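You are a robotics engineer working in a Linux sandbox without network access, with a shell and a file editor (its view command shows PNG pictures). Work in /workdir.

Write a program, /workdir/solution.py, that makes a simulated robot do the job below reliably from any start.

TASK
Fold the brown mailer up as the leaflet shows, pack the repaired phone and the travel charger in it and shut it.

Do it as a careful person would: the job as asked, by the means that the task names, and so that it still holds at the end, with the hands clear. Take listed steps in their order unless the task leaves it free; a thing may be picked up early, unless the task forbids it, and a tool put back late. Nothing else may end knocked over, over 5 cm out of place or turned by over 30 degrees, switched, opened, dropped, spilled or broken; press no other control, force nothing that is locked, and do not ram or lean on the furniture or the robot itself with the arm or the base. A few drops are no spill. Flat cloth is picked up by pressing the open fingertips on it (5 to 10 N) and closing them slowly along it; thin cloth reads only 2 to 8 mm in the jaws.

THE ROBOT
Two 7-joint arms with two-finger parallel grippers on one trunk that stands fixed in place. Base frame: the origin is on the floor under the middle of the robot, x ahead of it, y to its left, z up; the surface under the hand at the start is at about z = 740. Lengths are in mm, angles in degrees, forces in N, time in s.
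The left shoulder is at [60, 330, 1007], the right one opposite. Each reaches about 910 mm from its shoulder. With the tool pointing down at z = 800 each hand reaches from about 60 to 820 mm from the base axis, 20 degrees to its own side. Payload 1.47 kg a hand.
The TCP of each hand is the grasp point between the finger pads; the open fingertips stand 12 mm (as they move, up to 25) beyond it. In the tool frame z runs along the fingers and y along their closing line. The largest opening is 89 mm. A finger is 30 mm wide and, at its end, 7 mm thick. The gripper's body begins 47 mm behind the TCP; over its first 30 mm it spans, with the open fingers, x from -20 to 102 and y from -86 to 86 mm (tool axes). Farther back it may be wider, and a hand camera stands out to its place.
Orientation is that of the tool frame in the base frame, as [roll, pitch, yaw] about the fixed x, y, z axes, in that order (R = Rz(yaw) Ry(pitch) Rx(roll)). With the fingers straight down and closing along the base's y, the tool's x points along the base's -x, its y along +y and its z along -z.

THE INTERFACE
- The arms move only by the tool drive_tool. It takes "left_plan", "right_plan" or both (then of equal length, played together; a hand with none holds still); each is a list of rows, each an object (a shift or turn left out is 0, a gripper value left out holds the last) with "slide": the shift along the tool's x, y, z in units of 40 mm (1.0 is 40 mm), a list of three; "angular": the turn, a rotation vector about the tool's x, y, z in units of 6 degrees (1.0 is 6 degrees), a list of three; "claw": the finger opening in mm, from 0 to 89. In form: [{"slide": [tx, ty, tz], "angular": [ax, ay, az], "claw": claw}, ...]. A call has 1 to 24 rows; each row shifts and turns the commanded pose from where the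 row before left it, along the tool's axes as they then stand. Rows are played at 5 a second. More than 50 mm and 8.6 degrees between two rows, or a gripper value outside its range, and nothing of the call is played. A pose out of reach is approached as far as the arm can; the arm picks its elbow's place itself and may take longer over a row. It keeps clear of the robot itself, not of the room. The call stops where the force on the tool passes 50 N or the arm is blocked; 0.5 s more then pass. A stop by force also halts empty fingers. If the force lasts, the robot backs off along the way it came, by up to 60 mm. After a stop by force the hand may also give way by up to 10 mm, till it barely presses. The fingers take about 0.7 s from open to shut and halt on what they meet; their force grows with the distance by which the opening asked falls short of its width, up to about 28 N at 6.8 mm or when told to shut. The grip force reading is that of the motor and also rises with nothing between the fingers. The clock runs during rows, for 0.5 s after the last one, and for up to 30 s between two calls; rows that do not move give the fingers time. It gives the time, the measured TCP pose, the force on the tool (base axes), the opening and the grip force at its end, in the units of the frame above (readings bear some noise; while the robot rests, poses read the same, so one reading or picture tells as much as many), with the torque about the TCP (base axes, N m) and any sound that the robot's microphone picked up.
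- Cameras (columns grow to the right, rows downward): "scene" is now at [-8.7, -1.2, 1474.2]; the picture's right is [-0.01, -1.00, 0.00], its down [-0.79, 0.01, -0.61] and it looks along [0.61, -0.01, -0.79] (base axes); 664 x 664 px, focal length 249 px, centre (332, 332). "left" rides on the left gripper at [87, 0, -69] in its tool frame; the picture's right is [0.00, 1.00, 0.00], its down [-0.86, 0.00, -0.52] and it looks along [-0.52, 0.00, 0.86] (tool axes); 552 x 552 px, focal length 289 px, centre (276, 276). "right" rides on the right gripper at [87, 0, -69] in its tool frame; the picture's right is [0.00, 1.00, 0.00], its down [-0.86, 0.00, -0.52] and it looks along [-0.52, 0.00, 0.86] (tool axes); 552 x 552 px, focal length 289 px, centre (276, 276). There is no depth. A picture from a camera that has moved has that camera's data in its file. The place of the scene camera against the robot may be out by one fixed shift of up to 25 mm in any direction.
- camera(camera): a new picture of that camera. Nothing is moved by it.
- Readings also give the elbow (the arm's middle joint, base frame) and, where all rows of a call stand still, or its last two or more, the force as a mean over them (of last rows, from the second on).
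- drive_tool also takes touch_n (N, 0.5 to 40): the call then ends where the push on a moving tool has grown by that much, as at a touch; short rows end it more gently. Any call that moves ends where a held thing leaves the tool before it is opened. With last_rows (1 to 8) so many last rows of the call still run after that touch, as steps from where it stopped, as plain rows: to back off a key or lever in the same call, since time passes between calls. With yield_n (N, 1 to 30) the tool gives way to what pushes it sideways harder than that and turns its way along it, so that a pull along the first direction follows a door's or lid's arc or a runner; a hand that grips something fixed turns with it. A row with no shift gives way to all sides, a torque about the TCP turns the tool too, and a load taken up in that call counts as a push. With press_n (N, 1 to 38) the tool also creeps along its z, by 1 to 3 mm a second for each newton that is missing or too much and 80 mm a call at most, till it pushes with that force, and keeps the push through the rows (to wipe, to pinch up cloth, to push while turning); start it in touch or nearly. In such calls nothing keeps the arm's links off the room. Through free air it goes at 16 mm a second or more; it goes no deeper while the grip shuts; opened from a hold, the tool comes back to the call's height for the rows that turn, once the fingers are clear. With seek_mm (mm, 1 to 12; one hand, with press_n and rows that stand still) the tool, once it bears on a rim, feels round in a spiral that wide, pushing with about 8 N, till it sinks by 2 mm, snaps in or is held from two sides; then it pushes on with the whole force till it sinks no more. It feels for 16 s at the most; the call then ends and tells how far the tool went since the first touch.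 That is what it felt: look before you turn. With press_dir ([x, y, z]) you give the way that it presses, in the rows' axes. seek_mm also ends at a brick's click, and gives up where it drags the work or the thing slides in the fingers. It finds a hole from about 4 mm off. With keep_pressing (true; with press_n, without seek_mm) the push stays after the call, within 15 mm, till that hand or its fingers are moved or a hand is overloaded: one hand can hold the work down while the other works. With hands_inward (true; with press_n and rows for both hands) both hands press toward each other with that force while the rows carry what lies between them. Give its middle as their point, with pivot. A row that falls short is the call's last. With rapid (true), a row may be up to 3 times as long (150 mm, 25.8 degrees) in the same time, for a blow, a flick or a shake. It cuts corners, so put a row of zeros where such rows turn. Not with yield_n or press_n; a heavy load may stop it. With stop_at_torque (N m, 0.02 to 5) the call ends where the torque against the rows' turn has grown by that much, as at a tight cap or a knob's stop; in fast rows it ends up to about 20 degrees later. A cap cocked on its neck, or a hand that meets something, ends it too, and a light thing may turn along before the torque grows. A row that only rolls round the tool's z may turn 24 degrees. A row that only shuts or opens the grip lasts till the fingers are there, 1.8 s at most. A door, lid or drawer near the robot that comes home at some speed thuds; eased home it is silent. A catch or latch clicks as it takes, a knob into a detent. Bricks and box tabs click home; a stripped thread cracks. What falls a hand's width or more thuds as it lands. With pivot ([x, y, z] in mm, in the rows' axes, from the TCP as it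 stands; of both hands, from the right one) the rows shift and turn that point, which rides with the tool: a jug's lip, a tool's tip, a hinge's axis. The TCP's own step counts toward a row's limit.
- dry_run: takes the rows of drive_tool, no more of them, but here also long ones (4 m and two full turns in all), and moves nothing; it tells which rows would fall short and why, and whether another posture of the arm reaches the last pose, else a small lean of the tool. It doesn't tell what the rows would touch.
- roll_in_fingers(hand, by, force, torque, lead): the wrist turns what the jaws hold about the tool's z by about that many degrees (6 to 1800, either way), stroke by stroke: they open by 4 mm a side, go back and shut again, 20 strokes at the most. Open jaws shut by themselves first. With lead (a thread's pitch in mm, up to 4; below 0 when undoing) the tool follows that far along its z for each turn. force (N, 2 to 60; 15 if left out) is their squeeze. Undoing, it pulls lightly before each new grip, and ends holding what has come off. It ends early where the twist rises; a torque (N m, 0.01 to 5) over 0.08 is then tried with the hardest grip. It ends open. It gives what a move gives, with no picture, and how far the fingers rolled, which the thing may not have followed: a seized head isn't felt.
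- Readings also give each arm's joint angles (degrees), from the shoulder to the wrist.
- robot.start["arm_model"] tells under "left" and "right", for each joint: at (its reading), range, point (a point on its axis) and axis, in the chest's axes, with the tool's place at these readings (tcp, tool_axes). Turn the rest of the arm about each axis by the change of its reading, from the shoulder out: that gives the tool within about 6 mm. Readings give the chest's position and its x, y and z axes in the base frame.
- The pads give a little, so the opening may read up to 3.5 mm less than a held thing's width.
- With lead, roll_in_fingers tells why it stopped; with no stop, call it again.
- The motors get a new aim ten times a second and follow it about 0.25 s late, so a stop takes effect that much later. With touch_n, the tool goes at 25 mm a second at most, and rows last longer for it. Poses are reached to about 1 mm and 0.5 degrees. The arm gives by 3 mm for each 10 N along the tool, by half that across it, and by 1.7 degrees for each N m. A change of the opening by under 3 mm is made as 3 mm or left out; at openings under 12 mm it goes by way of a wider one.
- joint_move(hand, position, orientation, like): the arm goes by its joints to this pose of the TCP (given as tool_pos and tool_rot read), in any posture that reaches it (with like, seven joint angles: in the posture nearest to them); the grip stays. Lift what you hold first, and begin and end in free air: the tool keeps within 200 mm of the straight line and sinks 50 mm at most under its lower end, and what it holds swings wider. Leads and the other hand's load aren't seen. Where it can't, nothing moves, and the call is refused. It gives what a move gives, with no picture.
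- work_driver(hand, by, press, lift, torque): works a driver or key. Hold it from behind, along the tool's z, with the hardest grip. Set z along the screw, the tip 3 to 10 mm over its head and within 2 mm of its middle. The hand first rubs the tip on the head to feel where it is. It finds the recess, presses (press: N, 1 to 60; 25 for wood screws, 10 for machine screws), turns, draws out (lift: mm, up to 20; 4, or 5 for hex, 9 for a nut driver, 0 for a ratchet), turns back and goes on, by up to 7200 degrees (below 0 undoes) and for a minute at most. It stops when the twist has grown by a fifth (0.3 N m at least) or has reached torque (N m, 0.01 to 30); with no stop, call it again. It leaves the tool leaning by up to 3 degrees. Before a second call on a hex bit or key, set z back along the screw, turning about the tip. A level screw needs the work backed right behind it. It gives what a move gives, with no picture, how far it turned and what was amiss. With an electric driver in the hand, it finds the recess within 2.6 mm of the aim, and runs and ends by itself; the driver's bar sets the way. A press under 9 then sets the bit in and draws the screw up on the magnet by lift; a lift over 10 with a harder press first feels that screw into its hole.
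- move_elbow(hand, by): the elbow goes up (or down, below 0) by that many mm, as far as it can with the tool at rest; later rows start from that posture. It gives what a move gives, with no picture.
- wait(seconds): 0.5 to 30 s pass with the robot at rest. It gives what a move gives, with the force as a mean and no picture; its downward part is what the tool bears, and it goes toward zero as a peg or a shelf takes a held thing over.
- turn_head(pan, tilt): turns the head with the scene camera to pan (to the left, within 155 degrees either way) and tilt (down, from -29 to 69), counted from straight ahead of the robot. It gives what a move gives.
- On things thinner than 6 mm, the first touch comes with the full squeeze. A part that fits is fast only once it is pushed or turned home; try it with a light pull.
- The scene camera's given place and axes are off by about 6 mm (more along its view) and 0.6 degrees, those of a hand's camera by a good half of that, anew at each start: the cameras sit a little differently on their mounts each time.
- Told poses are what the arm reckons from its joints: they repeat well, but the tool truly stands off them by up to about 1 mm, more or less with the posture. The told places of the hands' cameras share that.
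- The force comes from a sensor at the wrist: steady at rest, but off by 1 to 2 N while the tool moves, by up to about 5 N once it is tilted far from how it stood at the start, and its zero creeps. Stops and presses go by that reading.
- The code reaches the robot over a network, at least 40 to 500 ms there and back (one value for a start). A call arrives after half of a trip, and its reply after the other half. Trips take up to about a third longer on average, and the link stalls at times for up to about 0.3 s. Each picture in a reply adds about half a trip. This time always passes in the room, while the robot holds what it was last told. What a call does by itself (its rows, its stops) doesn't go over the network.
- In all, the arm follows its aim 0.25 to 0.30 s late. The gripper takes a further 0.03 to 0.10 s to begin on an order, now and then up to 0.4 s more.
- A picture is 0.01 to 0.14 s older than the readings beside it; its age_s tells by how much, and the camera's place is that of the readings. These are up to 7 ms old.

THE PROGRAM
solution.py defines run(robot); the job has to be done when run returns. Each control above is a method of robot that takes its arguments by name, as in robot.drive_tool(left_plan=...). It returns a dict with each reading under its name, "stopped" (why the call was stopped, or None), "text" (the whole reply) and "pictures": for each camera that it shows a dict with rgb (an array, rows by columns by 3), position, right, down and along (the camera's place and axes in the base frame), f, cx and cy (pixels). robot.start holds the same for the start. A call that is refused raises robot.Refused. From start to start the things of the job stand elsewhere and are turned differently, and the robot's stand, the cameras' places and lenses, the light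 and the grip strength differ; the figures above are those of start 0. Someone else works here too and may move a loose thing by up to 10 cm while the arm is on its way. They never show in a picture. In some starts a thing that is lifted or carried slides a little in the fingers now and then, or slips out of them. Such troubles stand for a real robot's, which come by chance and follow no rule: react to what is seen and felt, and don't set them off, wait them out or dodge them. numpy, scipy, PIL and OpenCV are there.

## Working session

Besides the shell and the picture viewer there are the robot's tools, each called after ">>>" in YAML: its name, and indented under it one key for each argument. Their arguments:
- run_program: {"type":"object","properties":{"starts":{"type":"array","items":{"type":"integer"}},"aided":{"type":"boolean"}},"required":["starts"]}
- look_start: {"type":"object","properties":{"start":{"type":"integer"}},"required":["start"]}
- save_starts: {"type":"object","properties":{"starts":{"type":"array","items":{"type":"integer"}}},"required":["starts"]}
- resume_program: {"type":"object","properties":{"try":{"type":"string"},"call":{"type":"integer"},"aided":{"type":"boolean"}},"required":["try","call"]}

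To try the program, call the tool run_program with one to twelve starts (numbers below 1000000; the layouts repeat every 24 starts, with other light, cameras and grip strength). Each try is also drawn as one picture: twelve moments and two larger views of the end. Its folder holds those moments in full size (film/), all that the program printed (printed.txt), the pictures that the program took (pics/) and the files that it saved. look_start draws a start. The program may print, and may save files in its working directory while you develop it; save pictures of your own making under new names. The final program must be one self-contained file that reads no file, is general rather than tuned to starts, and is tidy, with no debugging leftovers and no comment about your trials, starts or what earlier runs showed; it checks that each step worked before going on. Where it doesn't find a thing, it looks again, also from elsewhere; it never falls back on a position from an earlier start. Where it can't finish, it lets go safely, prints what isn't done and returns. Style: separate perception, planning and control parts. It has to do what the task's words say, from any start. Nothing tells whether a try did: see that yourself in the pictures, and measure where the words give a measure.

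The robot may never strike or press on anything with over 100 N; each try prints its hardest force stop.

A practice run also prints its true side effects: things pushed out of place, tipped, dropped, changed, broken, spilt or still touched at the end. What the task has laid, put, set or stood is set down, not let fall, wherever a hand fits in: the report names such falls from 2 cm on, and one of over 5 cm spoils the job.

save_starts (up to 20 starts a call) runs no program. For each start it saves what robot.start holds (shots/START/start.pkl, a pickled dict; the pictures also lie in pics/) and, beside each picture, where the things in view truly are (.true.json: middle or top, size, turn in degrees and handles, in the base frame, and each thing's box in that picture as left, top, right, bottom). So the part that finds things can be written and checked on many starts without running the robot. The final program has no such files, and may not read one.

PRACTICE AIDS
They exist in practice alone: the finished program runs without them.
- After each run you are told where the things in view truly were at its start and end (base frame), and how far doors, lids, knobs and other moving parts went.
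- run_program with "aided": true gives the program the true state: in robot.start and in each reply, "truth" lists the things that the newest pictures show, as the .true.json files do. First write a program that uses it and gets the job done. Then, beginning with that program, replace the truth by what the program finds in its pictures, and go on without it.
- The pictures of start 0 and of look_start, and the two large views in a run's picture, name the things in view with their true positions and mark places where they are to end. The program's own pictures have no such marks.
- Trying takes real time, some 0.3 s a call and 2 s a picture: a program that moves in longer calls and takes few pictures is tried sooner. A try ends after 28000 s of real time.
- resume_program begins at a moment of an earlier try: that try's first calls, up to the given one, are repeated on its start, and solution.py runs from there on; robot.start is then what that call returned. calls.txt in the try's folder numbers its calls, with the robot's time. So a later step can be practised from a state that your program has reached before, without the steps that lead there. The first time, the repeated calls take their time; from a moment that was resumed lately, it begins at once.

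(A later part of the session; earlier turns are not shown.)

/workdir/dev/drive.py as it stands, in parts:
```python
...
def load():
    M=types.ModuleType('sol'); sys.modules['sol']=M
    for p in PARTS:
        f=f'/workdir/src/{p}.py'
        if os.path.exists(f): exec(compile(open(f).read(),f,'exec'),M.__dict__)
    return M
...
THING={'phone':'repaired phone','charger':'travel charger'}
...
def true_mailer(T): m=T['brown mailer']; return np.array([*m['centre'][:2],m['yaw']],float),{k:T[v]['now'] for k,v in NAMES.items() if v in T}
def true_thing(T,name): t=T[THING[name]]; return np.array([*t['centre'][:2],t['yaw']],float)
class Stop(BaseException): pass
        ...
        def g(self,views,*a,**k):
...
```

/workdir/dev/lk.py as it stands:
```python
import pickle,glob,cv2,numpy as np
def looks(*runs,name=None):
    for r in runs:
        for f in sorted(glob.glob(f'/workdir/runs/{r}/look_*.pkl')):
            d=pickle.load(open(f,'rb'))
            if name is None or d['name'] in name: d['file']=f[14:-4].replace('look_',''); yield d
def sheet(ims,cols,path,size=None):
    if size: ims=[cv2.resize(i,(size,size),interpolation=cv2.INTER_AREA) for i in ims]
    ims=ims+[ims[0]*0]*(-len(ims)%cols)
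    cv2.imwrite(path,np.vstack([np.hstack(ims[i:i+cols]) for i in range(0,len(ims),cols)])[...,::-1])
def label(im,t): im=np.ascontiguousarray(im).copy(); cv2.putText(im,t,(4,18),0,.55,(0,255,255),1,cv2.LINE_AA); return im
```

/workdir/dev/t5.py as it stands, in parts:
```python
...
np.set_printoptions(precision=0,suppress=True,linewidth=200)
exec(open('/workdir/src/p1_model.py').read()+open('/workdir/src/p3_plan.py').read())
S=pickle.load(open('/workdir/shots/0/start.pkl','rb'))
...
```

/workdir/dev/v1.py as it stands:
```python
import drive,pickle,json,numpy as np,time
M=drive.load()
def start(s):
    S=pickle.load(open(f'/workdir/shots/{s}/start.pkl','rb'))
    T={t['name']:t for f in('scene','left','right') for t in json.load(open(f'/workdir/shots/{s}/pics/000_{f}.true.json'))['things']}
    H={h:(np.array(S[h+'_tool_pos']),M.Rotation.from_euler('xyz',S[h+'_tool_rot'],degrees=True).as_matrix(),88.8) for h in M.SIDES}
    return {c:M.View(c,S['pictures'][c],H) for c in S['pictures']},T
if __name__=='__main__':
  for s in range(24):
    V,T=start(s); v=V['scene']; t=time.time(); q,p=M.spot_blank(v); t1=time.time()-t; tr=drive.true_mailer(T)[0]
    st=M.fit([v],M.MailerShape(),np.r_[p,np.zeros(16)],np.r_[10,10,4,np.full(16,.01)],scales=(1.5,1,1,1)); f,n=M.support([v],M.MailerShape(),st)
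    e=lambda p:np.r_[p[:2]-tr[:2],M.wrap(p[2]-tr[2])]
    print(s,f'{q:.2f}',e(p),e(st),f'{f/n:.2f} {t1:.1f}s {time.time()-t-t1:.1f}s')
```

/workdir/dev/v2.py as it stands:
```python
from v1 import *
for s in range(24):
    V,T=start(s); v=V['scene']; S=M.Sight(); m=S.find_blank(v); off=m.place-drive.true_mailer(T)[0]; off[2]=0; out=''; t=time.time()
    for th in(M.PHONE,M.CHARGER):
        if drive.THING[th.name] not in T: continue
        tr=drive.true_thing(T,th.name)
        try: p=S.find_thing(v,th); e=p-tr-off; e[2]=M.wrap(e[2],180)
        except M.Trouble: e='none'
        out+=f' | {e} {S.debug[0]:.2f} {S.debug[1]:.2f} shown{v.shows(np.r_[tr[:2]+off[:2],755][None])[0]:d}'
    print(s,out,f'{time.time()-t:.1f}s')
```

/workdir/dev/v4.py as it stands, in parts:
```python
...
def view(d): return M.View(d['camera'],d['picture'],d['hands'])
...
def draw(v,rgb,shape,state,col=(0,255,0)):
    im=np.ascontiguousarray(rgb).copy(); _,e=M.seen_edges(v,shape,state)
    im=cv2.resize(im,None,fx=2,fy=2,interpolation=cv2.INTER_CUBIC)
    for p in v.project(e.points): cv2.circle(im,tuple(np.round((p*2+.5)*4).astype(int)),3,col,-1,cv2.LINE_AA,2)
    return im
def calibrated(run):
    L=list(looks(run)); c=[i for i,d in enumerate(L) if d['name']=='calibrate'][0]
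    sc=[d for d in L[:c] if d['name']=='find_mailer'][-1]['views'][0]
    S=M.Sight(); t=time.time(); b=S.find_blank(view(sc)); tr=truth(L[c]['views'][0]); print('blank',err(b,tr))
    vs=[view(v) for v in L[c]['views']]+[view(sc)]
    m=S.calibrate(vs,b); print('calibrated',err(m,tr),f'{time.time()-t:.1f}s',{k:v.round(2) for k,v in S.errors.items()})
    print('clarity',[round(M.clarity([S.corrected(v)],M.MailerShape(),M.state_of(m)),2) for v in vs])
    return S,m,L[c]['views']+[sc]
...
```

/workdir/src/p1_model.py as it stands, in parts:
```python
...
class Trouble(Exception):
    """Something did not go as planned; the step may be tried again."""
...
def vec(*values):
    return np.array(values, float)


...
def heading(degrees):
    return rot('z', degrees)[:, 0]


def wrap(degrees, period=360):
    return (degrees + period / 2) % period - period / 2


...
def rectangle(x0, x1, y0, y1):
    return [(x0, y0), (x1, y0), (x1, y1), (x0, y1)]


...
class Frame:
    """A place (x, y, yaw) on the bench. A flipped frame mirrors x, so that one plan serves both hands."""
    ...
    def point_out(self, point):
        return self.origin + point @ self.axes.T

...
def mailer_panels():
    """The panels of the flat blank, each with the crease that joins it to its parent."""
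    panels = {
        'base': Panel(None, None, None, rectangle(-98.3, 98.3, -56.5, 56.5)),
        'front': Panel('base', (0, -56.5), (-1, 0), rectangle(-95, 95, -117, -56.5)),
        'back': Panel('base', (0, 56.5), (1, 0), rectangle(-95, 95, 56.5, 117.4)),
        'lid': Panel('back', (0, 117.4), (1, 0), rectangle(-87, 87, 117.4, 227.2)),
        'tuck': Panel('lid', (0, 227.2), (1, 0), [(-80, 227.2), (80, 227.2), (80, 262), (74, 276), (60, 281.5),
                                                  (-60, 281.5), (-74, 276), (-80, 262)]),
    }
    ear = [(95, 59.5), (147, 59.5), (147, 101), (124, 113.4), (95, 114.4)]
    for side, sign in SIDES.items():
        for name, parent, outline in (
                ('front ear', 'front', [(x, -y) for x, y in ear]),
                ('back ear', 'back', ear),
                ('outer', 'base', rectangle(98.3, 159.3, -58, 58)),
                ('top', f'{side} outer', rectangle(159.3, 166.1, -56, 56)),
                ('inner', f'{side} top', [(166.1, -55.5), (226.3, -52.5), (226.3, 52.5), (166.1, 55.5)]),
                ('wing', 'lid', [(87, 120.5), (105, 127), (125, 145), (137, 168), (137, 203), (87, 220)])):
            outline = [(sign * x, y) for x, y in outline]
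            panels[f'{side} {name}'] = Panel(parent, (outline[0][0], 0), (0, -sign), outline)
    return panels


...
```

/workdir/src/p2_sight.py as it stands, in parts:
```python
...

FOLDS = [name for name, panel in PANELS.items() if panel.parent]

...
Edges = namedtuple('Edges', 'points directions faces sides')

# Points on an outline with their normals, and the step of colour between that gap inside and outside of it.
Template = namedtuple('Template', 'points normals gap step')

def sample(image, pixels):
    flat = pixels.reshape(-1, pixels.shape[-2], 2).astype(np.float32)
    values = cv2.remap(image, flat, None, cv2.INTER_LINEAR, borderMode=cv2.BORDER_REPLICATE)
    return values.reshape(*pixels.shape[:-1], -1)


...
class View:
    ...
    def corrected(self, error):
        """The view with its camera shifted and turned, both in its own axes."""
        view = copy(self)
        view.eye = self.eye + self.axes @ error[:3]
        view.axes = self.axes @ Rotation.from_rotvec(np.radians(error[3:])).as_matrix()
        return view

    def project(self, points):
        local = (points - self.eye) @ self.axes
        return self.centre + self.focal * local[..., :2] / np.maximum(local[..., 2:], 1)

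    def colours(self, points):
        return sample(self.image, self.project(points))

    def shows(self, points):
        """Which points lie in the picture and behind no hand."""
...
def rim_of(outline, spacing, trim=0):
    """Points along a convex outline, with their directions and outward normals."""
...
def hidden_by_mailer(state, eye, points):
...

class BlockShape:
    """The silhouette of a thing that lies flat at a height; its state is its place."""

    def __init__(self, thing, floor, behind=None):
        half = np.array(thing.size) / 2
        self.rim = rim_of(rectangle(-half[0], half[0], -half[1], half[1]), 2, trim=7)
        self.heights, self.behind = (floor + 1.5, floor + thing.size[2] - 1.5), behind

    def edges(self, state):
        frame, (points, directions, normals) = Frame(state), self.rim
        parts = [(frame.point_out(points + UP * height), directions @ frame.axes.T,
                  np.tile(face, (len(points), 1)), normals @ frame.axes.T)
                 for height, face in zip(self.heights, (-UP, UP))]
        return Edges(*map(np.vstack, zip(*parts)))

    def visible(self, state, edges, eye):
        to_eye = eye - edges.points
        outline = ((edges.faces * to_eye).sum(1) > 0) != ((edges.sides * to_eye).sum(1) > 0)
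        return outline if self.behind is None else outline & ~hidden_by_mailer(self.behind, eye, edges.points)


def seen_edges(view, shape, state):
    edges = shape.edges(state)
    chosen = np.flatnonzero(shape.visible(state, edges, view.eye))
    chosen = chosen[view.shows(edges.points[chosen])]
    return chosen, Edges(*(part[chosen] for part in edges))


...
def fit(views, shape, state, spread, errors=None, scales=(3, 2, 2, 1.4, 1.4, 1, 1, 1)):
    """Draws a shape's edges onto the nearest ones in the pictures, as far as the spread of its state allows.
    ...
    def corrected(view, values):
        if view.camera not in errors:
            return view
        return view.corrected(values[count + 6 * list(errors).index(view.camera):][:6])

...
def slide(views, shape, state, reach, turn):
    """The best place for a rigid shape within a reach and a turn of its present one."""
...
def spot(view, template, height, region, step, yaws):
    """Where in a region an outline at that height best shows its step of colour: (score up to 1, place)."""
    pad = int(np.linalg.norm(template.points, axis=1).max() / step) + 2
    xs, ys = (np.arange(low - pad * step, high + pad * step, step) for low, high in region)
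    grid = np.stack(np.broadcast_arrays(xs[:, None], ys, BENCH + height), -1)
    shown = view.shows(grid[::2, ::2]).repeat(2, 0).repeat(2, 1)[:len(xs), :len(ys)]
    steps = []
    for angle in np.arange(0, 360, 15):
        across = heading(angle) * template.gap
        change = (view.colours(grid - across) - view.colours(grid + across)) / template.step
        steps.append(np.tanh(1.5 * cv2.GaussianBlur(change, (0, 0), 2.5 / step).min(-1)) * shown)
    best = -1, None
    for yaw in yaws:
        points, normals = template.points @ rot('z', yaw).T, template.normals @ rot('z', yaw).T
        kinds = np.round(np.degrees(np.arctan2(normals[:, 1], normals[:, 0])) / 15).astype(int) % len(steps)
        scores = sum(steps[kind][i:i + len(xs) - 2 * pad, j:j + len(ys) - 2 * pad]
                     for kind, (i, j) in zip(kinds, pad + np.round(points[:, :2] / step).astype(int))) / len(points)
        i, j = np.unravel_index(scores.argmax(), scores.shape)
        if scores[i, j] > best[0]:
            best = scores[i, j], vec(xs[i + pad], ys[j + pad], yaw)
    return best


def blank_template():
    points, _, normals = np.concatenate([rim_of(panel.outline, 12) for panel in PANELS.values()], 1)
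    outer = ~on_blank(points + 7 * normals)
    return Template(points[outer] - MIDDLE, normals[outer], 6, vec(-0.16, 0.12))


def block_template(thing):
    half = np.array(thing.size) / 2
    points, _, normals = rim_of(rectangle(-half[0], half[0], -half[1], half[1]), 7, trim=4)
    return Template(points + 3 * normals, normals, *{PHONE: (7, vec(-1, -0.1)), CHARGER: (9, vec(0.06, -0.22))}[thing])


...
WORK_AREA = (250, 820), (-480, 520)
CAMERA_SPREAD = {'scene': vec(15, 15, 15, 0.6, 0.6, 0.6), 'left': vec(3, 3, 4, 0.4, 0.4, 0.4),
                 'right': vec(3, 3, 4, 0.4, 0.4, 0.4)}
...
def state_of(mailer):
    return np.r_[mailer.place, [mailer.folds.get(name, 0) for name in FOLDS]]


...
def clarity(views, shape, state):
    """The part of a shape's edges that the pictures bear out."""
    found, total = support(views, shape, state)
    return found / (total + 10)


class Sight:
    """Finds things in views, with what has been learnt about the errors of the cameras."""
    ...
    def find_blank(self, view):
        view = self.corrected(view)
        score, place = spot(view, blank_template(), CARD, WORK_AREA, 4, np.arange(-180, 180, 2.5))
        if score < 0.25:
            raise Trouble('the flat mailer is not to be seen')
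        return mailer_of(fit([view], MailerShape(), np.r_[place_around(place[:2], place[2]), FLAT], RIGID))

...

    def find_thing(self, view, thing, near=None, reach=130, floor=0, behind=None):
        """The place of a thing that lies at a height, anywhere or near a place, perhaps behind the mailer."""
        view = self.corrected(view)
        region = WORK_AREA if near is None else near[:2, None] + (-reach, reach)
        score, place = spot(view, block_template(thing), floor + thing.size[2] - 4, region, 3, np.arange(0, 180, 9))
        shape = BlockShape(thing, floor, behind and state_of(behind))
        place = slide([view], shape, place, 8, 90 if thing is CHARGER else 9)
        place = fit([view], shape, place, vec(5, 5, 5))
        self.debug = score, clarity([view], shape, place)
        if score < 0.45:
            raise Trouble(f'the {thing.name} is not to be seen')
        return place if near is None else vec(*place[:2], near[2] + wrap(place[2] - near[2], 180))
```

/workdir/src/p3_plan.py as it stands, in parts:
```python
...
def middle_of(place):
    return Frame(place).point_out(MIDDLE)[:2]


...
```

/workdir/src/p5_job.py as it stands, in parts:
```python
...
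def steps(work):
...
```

```bash
cd /workdir/dev; python - <<'E'
p='/workdir/src/p1_model.py'; s=open(p).read()
s=s.replace('''[(-80, 227.2), (80, 227.2), (80, 262), (74, 276), (60, 281.5),
                                                  (-60, 281.5), (-74, 276), (-80, 262)]''','''[(-82, 227.2), (82, 227.2), (82, 263), (75, 277), (60, 282),
                                                  (-60, 282), (-75, 277), (-82, 263)]''')
s=s.replace("(147, 101), (124, 113.4), (95, 114.4)","(147, 99.5), (124, 113.4), (95, 114.8)")
s=s.replace("rectangle(159.3, 166.1, -56, 56)","rectangle(159.3, 166.1, -54, 54)")
s=s.replace("[(166.1, -55.5), (226.3, -52.5), (226.3, 52.5), (166.1, 55.5)]","[(166.1, -54), (226.8, -51.3), (226.8, 51.3), (166.1, 54)]")
s=s.replace("[(87, 120.5), (105, 127), (125, 145), (137, 168), (137, 203), (87, 220)]","[(87, 120), (105, 126), (126, 144), (138.5, 168), (138.5, 202.5), (87, 220)]")
open(p,'w').write(s)
p='/workdir/src/p2_sight.py'; s=open(p).read()
s=s.replace("vec(3, 3, 4, 0.4, 0.4, 0.4)","vec(3, 3, 5, 0.4, 0.4, 0.4)")
open(p,'w').write(s)
E
python v4.py | grep -v clarity; python v5.py | cut -c1-100
```

```text
blank [ 7.5  6.  -0.2] 
calibrated [ 0.5 -0.4 -0.1]  2.3s {'scene': array([-6. ,  2.4, 13.6, -0.3, -0.1, -0.1]), 'left': array([ 0.8, -3.2,  0.5,  0. , -0.1,  0.2]), 'right': array([ 0. , -1.8,  0.4, -0. ,  0.1,  0. ])}
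blank [-1.6 20.3  0.7] 
calibrated [-0.3 -0.4  0.6]  2.3s {'scene': array([ 2. , 14.2,  4.4, -0.1, -0. ,  0. ]), 'left': array([-2. ,  1. , -1.4, -0.3, -0.1,  0.1]), 'right': array([-0.1,  2.7,  8.4,  0. ,  0.2, -0.3])}
blank [-1.3 19.   0.2] 
calibrated [-1.2 -0.5  0.1]  2.3s {'scene': array([ 1.8, 13.5,  5.5, -0.2, -0.1,  0. ]), 'left': array([-2.1,  1.3, -1.3, -0.3, -0.1, -0. ]), 'right': array([-0.3,  2.7,  8.4,  0. ,  0.3, -0.3])}
blank [ 7.5  6.  -0.2] 
calibrated [ 0.5 -0.4 -0.1]  2.2s {'scene': array([-6. ,  2.4, 13.6, -0.3, -0.1, -0.1]), 'left': arr
clarity [np.float64(0.7), np.float64(0.77), np.float64(0.75), np.float64(0.74), np.float64(0.69), np
033  [ 0.9 -0.3 -0.1]  cl 0.79 [218.] 0.3s 
035  [0.9 0.1 0.5]  cl 0.77 [154. 149.  89. 139.] 1.6s 
036  [ 1.2 -0.3 -0.4]  cl 0.75 [204. 186.  89. 185.] 1.7s 
037  [ 1.2  0.1 -0.4]  cl 0.83 [273. 248. 104. 248.] 1.7s 
038  [1.3 0.  0.4]  cl 0.80 [218.] 0.3s 
039  [ 1.5 -0.2 -0. ]  cl 0.79 [232. 211.  66. 211.] 1.7s 
040  [1.  0.7 0.2]  cl 0.78 [130. 198. 120. 198.] 1.6s 
001  [1.4 0.4 0.1] B+6 cl 0.80 [169. 207. 125. 124.] 1.6s 
002  [ 1.1 -0.3 -0. ] B+6 cl 0.80 [285.] 0.3s 
003  [ 1.  -0.  -0.1]  cl 0.85 [326. 308. 181. 299.] 3.8s 
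004  [0.9 1.  0.2]  cl 0.82 [322.] 0.3s 
005  [2.1 1.4 0.5]  cl 0.82 [320. 289. 253. 289.] 3.2s 
006  [ 1.1  1.2 -0.2]  cl 0.75 [253. 236. 211. 236.] 1.8s 
007  [1.4 0.  0.1] L-3 cl 0.84 [386. 345. 252. 347.] 1.8s 
008  [ 0.8 -0.1 -0.1] RFE-4 RBE-5 cl 0.80 [351. 332. 245. 295.] 3.5s 
009  [ 1.7  0.4 -0. ] RFE-4 RBE-5 cl 0.81 [339.] 0.3s 
010  [ 0.6  1.  -0.1] LBE-4 RFE-4 RBE-5 cl 0.78 [313. 295. 193. 240.] 3.5s 
011  [ 0.3  0.5 -0.1] LBE-4 RFE-4 RBE-5 cl 0.80 [262.] 0.3s 
012  [ 0.6  0.9 -0. ] LBE-4 RFE-4 RBE-5 cl 0.78 [257. 234. 196. 237.] 2.0s 
013  [1.5 0.5 0.2] LBE-4 RFE-4 RBE-5 cl 0.84 [306.] 0.3s 
014  [ 1.2 -0.1  0.3] LBE-4 RFE-4 RBE-5 cl 0.84 [317. 289. 249. 290.] 2.0s 
015  [ 1.  -0.   0.2] LBE-4 RFE-4 RBE-5 cl 0.84 [315. 286. 287. 287.] 2.9s 
016  [ 0.6 -0.4  0.2] LBE-4 RFE-4 RBE-5 cl 0.86 [388. 352. 137. 354.] 3.0s 
021  [ 2. -0. -0.] L-3 LBE-4 RFE-4 RBE-5 cl 0.88 [451.] 5.2s 
025  [ 0.7 -0.3  0.3] L-3 LBE-4 RFE-4 RBE-5 cl 0.88 [485.] 0.4s 
026  [ 1.2  0.7 -0. ] LBE-4 RFE-4 RBE-5 cl 0.82 [406. 369. 369. 369.] 2.2s 
027  [ 0.8 -0.2  0.1] LBE-4 RFE-4 RBE-5 cl 0.77 [289. 257. 137. 258.] 2.2s 
```

```bash
cd /workdir/dev; cat > v7.py <<'E'
from v1 import *
from lk import *
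ims=[]
for s in range(24):
    V,T=start(s); v=V['scene']; S=M.Sight(); m=S.find_blank(v); off=m.place-drive.true_mailer(T)[0]; off[2]=0
    rgb=pickle.load(open(f'/workdir/shots/{s}/start.pkl','rb'))['pictures']['scene']['rgb']
    for th in(M.PHONE,M.CHARGER):
        if drive.THING[th.name] not in T: ims.append(np.zeros((160,160,3),np.uint8)); continue
        tr=drive.true_thing(T,th.name)+off; g=np.arange(-80,80,1.)
        P=np.stack(np.broadcast_arrays(tr[0]-g[:,None],tr[1]-g,740+th.size[2]),-1)
        ims.append(label(M.sample(np.asarray(rgb),v.project(P)),str(s)))
sheet(ims,12,'a.png')
E
python v7.py
```

```text
(no output)
```

View /workdir/dev/a.png

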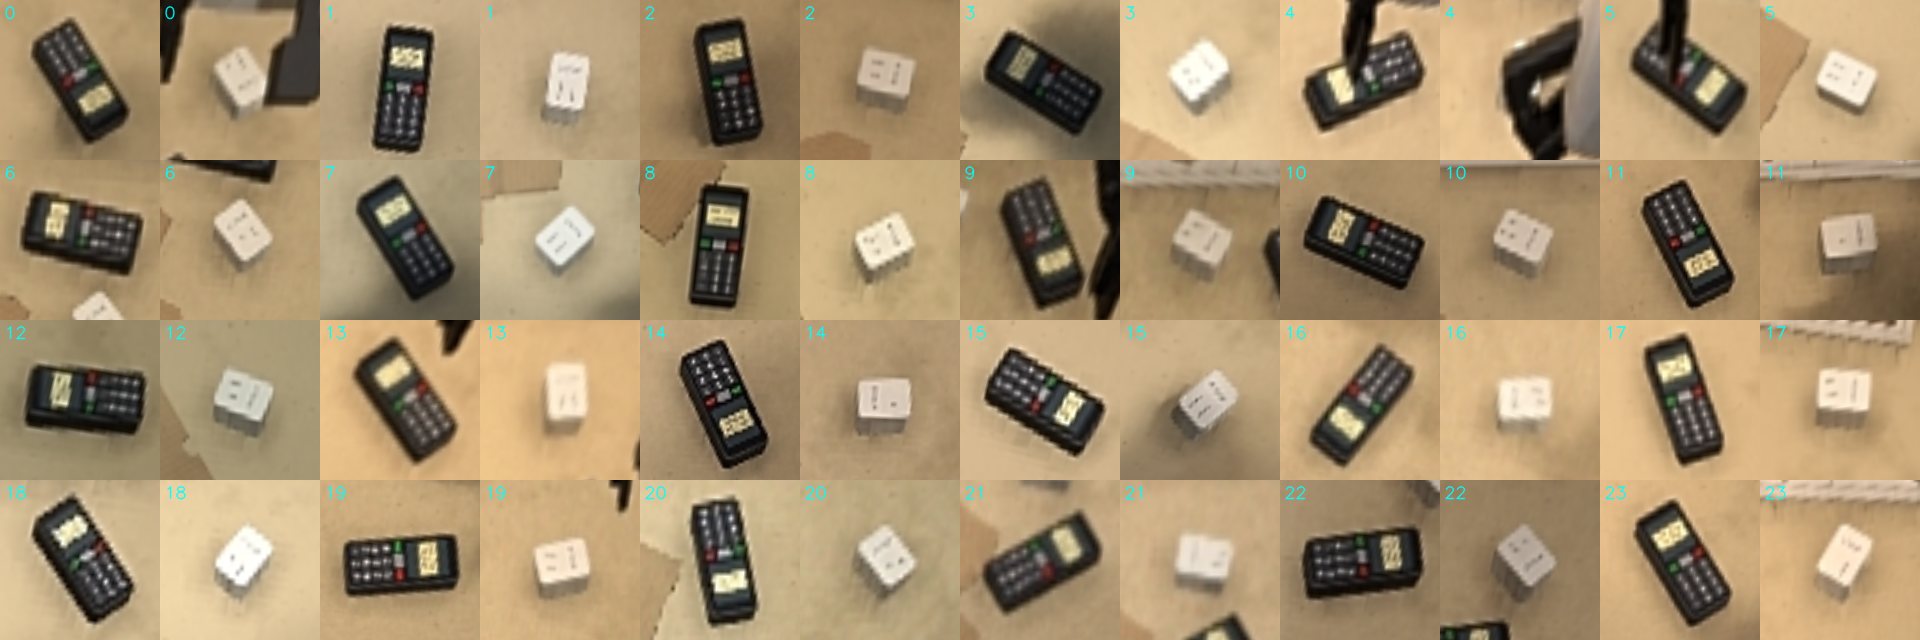

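```bash
cd /workdir/dev; python - <<'E'
from v1 import *
from collections import Counter
c=Counter()
for s in range(24):
    V,T=start(s); c.update(k for k in T if 'mailer ' not in k)
print(c)
V,T=start(3)
for k,t in T.items():
    if 'mailer ' not in k: print(t)
E
python - <<'E'
p='/workdir/src/p2_sight.py'; s=open(p).read()
s=s.replace('''# Points on an outline with their normals, and the step of colour between that gap inside and outside of it.
Template = namedtuple('Template', 'points normals gap step')''','''# Points on an outline with their normals, and the steps of colour between that gap inside and outside of it.
Template = namedtuple('Template', 'points normals gap steps')''')
s=s.replace('''    steps = []
    for angle in np.arange(0, 360, 15):
        across = heading(angle) * template.gap
        change = (view.colours(grid - across) - view.colours(grid + across)) / template.step
        steps.append(np.tanh(1.5 * cv2.GaussianBlur(change, (0, 0), 2.5 / step).min(-1)) * shown)
''','''    steps = []
    for angle in np.arange(0, 360, 15):
        across = heading(angle) * template.gap
        change = cv2.GaussianBlur(view.colours(grid - across) - view.colours(grid + across), (0, 0), 2.5 / step)
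        steps.append(np.tanh(1.5 * np.min([change[..., k] / size for k, size in template.steps.items()], 0)) * shown)
''')
s=s.replace("6, vec(-0.16, 0.12))","6, {LIGHTNESS: -0.16, WARMTH: 0.12})")
s=s.replace('''    return Template(points + 3 * normals, normals, *{PHONE: (7, vec(-1, -0.1)), CHARGER: (9, vec(0.06, -0.22))}[thing])''','''    if thing is PHONE:
        return Template(points + 4 * normals, normals, 7, {LIGHTNESS: -1})
    return Template(points, normals, 5, {LIGHTNESS: 0.12, WARMTH: -0.1})''')
s=s.replace("FOLDS = [name","LIGHTNESS, WARMTH = 0, 1\nFOLDS = [name",1)
a=s.index('class BlockShape'); b=s.index('def seen_edges')
s=s[:a]+'''class BlockShape:
    """A thing that lies flat at a height; its state is its place. Of the dark phone only the silhouette shows."""

    def __init__(self, thing, floor, behind=None):
        half = np.array(thing.size) / 2
        self.rim = rim_of(rectangle(-half[0], half[0], -half[1], half[1]), 2, trim=7)
        self.heights, self.behind, self.dark = (floor + 1.5, floor + thing.size[2] - 1), behind, thing is PHONE

    def edges(self, state):
        frame, (points, directions, normals) = Frame(state), self.rim
        parts = [(frame.point_out(points + UP * height), directions @ frame.axes.T,
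                  np.tile(face, (len(points), 1)), normals @ frame.axes.T)
                 for height, face in zip(self.heights, (-UP, UP))]
        return Edges(*map(np.vstack, zip(*parts)))

    def visible(self, state, edges, eye):
        top, near = edges.faces[:, 2] > 0, (edges.sides * (eye - edges.points)).sum(1) > 0
        shown = top != near if self.dark else top
        return shown if self.behind is None else shown & ~hidden_by_mailer(self.behind, eye, edges.points)


'''+s[b:]
a=s.index('    def find_thing')
s=s[:a]+'''    def find_thing(self, view, thing, near=None, reach=130, floor=0, behind=None):
        """The place of a thing that lies at a height, anywhere or near a place, perhaps behind the mailer."""
        views, shape = [self.corrected(view)], BlockShape(thing, floor, behind and state_of(behind))
        region = WORK_AREA if near is None else near[:2, None] + (-reach, reach)
        height = floor + thing.size[2] * (0.5 if shape.dark else 1)
        score, place = spot(views[0], block_template(thing), height, region, 3, np.arange(0, 180, 7.5))
        place = fit(views, shape, slide(views, shape, place, 6, 9), vec(5, 5, 5))
        self.debug = score, clarity(views, shape, place)
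        if score < 0.45:
            raise Trouble(f'the {thing.name} is not to be seen')
        return place if near is None else vec(*place[:2], near[2] + wrap(place[2] - near[2], 180))
'''
open(p,'w').write(s)
E
python v2.py
```

```text
Counter({'brown mailer': 24, 'repaired phone': 24, 'travel charger': 24, 'leaflet': 2})
{'name': 'brown mailer', 'centre': [529.0, 218.0, 741.0], 'size': [196.0, 113.0, 3.0], 'yaw': 60.0, 'tilt': 0, 'foot_top_z': [740.0, 743.0], 'box': [361, 154, 522, 287]}
{'name': 'repaired phone', 'centre': [509.0, -77.0, 748.0], 'size': [49.0, 114.0, 16.0], 'yaw': -32.0, 'tilt': 0, 'foot_top_z': [740.0, 756.0], 'box': [187, 179, 275, 250]}
{'name': 'travel charger', 'centre': [723.0, 188.0, 750.0], 'size': [38.0, 52.0, 20.0], 'yaw': 41.0, 'tilt': 0, 'foot_top_z': [740.0, 760.0], 'box': [375, 319, 413, 351]}
0  | [ 3.4 -1.7  3.2] 0.89 0.77 shown1 | [167.9 130.6  49.4] 0.68 0.47 shown1 0.3s
1  | [-4.5 -3.7  0. ] 0.94 0.78 shown1 | [-0.3 -7.7  2.5] 0.96 0.58 shown1 0.3s
2  | [ 1.9 -9.8  1.2] 0.92 0.81 shown1 | [ 8.6 -5.6  1.7] 0.97 0.62 shown1 0.3s
3  | [ 3.  -3.5  1.7] 0.92 0.80 shown1 | [12.   1.6 -3.4] 0.99 0.56 shown1 0.3s
4  | [ 6.2 -5.5 -3. ] 0.67 0.70 shown0 | [-535.8 -126.5  -52.3] 0.81 0.57 shown1 0.3s
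5  | [-483.1 -173.2   37.9] 0.59 0.66 shown0 | [ 3.4 -5.9  2.5] 1.00 0.64 shown1 0.3s
6  | [15.2 -2.3  0.7] 0.85 0.78 shown1 | [11.5 -2.4  1.9] 0.99 0.61 shown1 0.3s
7  | [ 6.9 -7.2  2.3] 0.91 0.81 shown1 | [ 5.7 -5.2 -2.1] 0.98 0.64 shown1 0.4s
8  | [-1.5  0.2 -0.1] 0.95 0.79 shown1 | [ 1.1 -4.7 -5.3] 0.99 0.57 shown1 0.3s
9  | [ 3.6 -5.3  1.6] 0.71 0.72 shown1 | [ 4.6 -3.4  3.6] 0.98 0.59 shown1 0.3s
10  | [ 3.  -4.5 -0. ] 0.93 0.83 shown1 | [ 5.8 -2.8  4.4] 0.98 0.61 shown1 0.3s
11  | [ 0.6 -8.5  2.3] 0.94 0.82 shown1 | [ 6.5 -9.4 -2. ] 0.96 0.62 shown1 0.3s
12  | [ 8.5 -6.7 -1.7] 0.86 0.79 shown1 | [ 6.8 -2.8  1.3] 0.96 0.61 shown1 0.3s
13  | [ 6.7 -8.8  1.3] 0.78 0.77 shown1 | [10.4 -7.3  5.7] 0.99 0.56 shown1 0.3s
14  | [ 1.2 -4.3  2.1] 0.95 0.82 shown1 | [ 3.2 -4.7 -1. ] 0.98 0.64 shown1 0.3s
15  | [ 5.7 -5.8  1.8] 0.87 0.80 shown1 | [ 1.  -9.1 -2.2] 0.96 0.61 shown1 0.3s
16  | [-0.8 -2.5 -1.9] 0.88 0.77 shown1 | [ 3.3 -4.8 -3.6] 0.97 0.57 shown1 0.3s
17  | [ 6.6 -3.5  1.4] 0.91 0.79 shown1 | [12.2 -3.7  0.1] 0.99 0.62 shown1 0.3s
18  | [ 8.3 -5.6  4.7] 0.92 0.76 shown1 | [ 5.7 -3.2 -7.3] 0.99 0.58 shown1 0.3s
19  | [-0.1 -1.3 -0.7] 0.91 0.83 shown1 | [ 0.4 -2.4 -0.6] 0.98 0.62 shown1 0.3s
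20  | [ 5.1 -4.5  2.1] 0.93 0.76 shown1 | [ 5.3 -8.   1. ] 0.98 0.57 shown1 0.3s
21  | [ 3.9 -3.1 -2.5] 0.87 0.77 shown1 | [ 5.  -4.3  1.7] 0.97 0.56 shown1 0.3s
22  | [ 5.2 -4.3 -1.9] 0.91 0.80 shown1 | [ 6.8 -7.1  3. ] 0.99 0.61 shown1 0.4s
23  | [ 1.9 -4.1  1.3] 0.91 0.81 shown1 | [ 6.2 -4.8 -7.6] 0.99 0.59 shown1 0.3s
```

```bash
cd /workdir/dev; cat > v8.py <<'E'
from v4 import *
TH={'phone':M.PHONE,'charger':M.CHARGER}
ims=[]
cal={'3':calibrated('069_start3')[0],'12':calibrated('069_start12')[0],'2':M.Sight()}
for d in looks('069_start3','070_start3','069_start12','064_start12','061_start2','060_start2',name=['find_thing']):
    v=d['views'][0]; S=cal[d['file'].split('start')[1].split('/')[0]]; th=TH[d['args'][0][1]]; tr=drive.true_thing(v['truth'],th.name)
    near=d['args'][1] if len(d['args'])>1 else None
    try: p=S.find_thing(view(v),th,near); e=p-tr; e[2]=M.wrap(e[2],180)
    except M.Trouble: e='none'; p=tr
    if v['camera']!='scene' or S.debug[0]<(.85 if th is M.PHONE else .93) or np.abs(e).max()>(6 if 'start2' not in d['file'] else 25): print(d['file'],v['camera'],th.name,tr,e,'%.2f %.2f'%S.debug)
    if v['camera']!='scene': ims.append(label(cv2.resize(draw(S.corrected(view(v)),v['picture']['rgb'],M.BlockShape(th,0),p),(480,480),interpolation=cv2.INTER_AREA),d['file']))
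sheet(ims[:12],4,'a.png')
E
python v8.py | grep -v '^cl\|^blank\|^cal'
```

```text
069_start3/004 right phone [509. -77. -32.] [-1.1 -0.4  0.4] 0.88 0.92
069_start3/005 right phone [509. -77. -32.] [-1.2 -0.6  0.2] 0.89 0.93
069_start3/009 right charger [723. 188.  41.] [-1.7 -0.2  0.7] 1.00 0.85
069_start3/010 right charger [723. 188.  41.] [-0.8 -0.5  0.6] 1.00 0.82
069_start3/013 scene charger [ 661. -300.  -90.] [0.7 0.  8.6] 0.95 0.58
069_start3/016 scene charger [ 661. -300.  -90.] [ 0.7 -0.   8.6] 0.96 0.58
069_start3/019 scene charger [ 661. -300.  -90.] [0.7 0.  8.6] 0.96 0.58
069_start3/022 scene charger [ 661. -300.  -90.] [0.6 0.  8.6] 0.95 0.58
069_start3/025 scene charger [ 661. -300.  -90.] [0.8 0.  8.6] 0.95 0.58
069_start3/028 scene charger [ 661. -300.  -90.] [0.7 0.  8.6] 0.96 0.58
069_start3/031 scene charger [ 661. -300.  -90.] [0.7 0.  8.7] 0.96 0.58
070_start3/018 scene charger [ 661. -300.  -90.] [0.8 0.1 8.7] 0.96 0.58
070_start3/019 right phone [ 580. -240.  -32.] [-1.3 -1.8 -0.1] 0.88 0.92
070_start3/020 right phone [ 580. -240.  -32.] [-1.8 -2.1  0.1] 0.84 0.91
070_start3/022 scene charger [ 661. -300.  -90.] [ 0.8 -0.   8.6] 0.95 0.58
070_start3/023 right charger [ 661. -300.  -90.] [-1.2 -0.6 -0.2] 1.00 0.86
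070_start3/024 right charger [ 661. -300.  -90.] [-1.5  0.1  0.3] 1.00 0.89
069_start12/004 right phone [ 699. -265.   -5.] [ 0.8 -0.7 -0.1] 0.76 0.88
069_start12/005 right phone [ 699. -265.   -5.] [1.  0.2 0. ] 0.61 0.90
069_start12/009 right charger [714. -73. -22.] [ 0.9  0.1 -0. ] 0.98 0.83
069_start12/010 right charger [714. -73. -22.] [1.1 0.5 0. ] 0.96 0.83
064_start12/004 right phone [ 699. -265.   -5.] [ 1.  -0.1 -0.2] 0.76 0.90
064_start12/005 right phone [ 699. -265.   -5.] [ 1.   0.2 -0. ] 0.60 0.91
064_start12/009 right charger [714. -73. -22.] [ 0.7 -0.1  0.2] 0.99 0.84
064_start12/010 right charger [714. -73. -22.] [ 0.9  0.4 -0.3] 0.94 0.82
061_start2/003 scene charger [681. -76. -15.] [25.3 -4.4 -0. ] 0.97 0.62
061_start2/004 right phone [ 485. -219.  -79.] [ 3.9  0.6 -0.7] 0.83 0.81
061_start2/005 right phone [ 485. -219.  -79.] [-3.8  6.1  0.5] 0.80 0.56
061_start2/008 scene charger [681. -76. -15.] [25.3 -4.3  0. ] 0.97 0.62
061_start2/009 right charger [681. -76. -15.] [-1.   1.3  0.1] 0.94 0.63
061_start2/010 right charger [681. -76. -15.] [-1.1  6.6 -1. ] 0.83 0.57
060_start2/003 scene charger [681. -76. -15.] [25.5 -4.2  1.7] 0.97 0.62
060_start2/004 right phone [ 485. -219.  -79.] [ 4.2  0.6 -0.7] 0.83 0.81
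060_start2/005 right charger [681. -76. -15.] [-1.2  2.4  0.1] 0.95 0.72
```

View /workdir/dev/a.png

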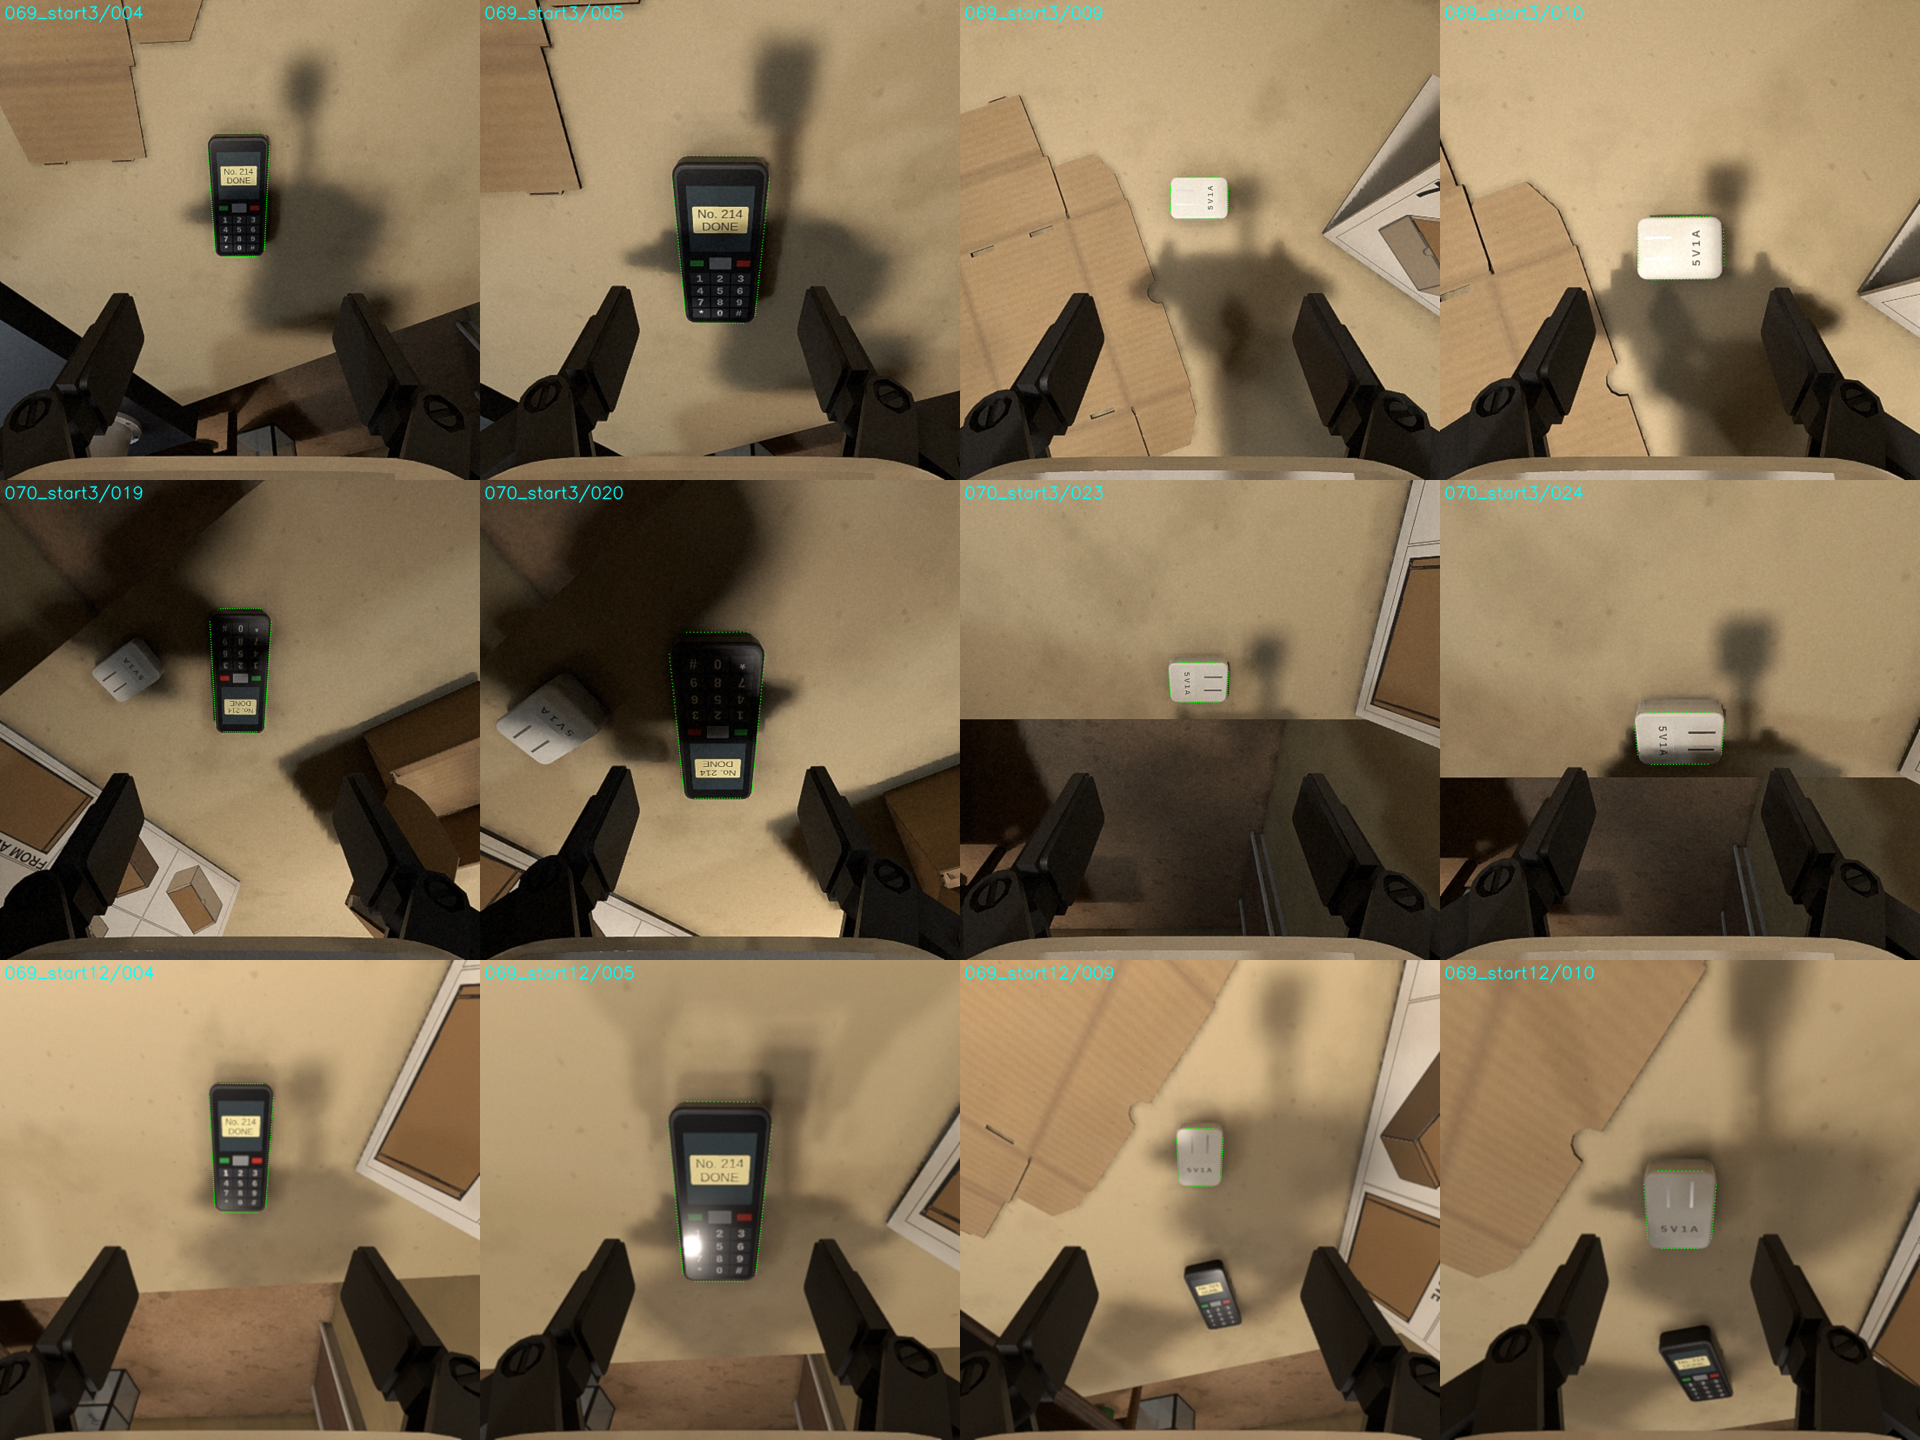

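```bash
cd /workdir/dev; cat > v9.py <<'E'
from v1 import *
from lk import *
ims=[]; mids=[]
for s in range(24):
    V,T=start(s); v=V['scene']; S=M.Sight(); m=S.find_blank(v); tr=drive.true_mailer(T)[0]; mids.append(M.middle_of(tr))
    rgb=pickle.load(open(f'/workdir/shots/{s}/start.pkl','rb'))['pictures']['scene']['rgb']
    P=np.stack(np.broadcast_arrays(np.arange(860,200,-3.)[:,None],np.arange(560,-600,-3.),740.),-1)
    im=M.sample(np.asarray(rgb),v.project(P)); g=np.linalg.norm(M.sample(v.slopes,v.project(P))[...,::2],axis=-1)
    im[g>.06]=(255,255,0); im[g>.1]=(255,0,0)
    ims.append(label(im,str(s)))
sheet(ims[:20],4,'a.png'); mids=np.array(mids); print(mids.round().T)
E
python v9.py
```

```text
[[499. 589. 553. 490. 578. 604. 416. 594. 608. 608. 593. 565. 601. 588. 602. 579. 615. 596. 533. 580. 588. 519. 483. 492.]
 [149. 266. 135. 240. 139. 278.  49. 148. 144.  54. 251. 258. 117.  66. 203. 139. 181. 403. 206. 214. 148. 101.  -1. 181.]]
```

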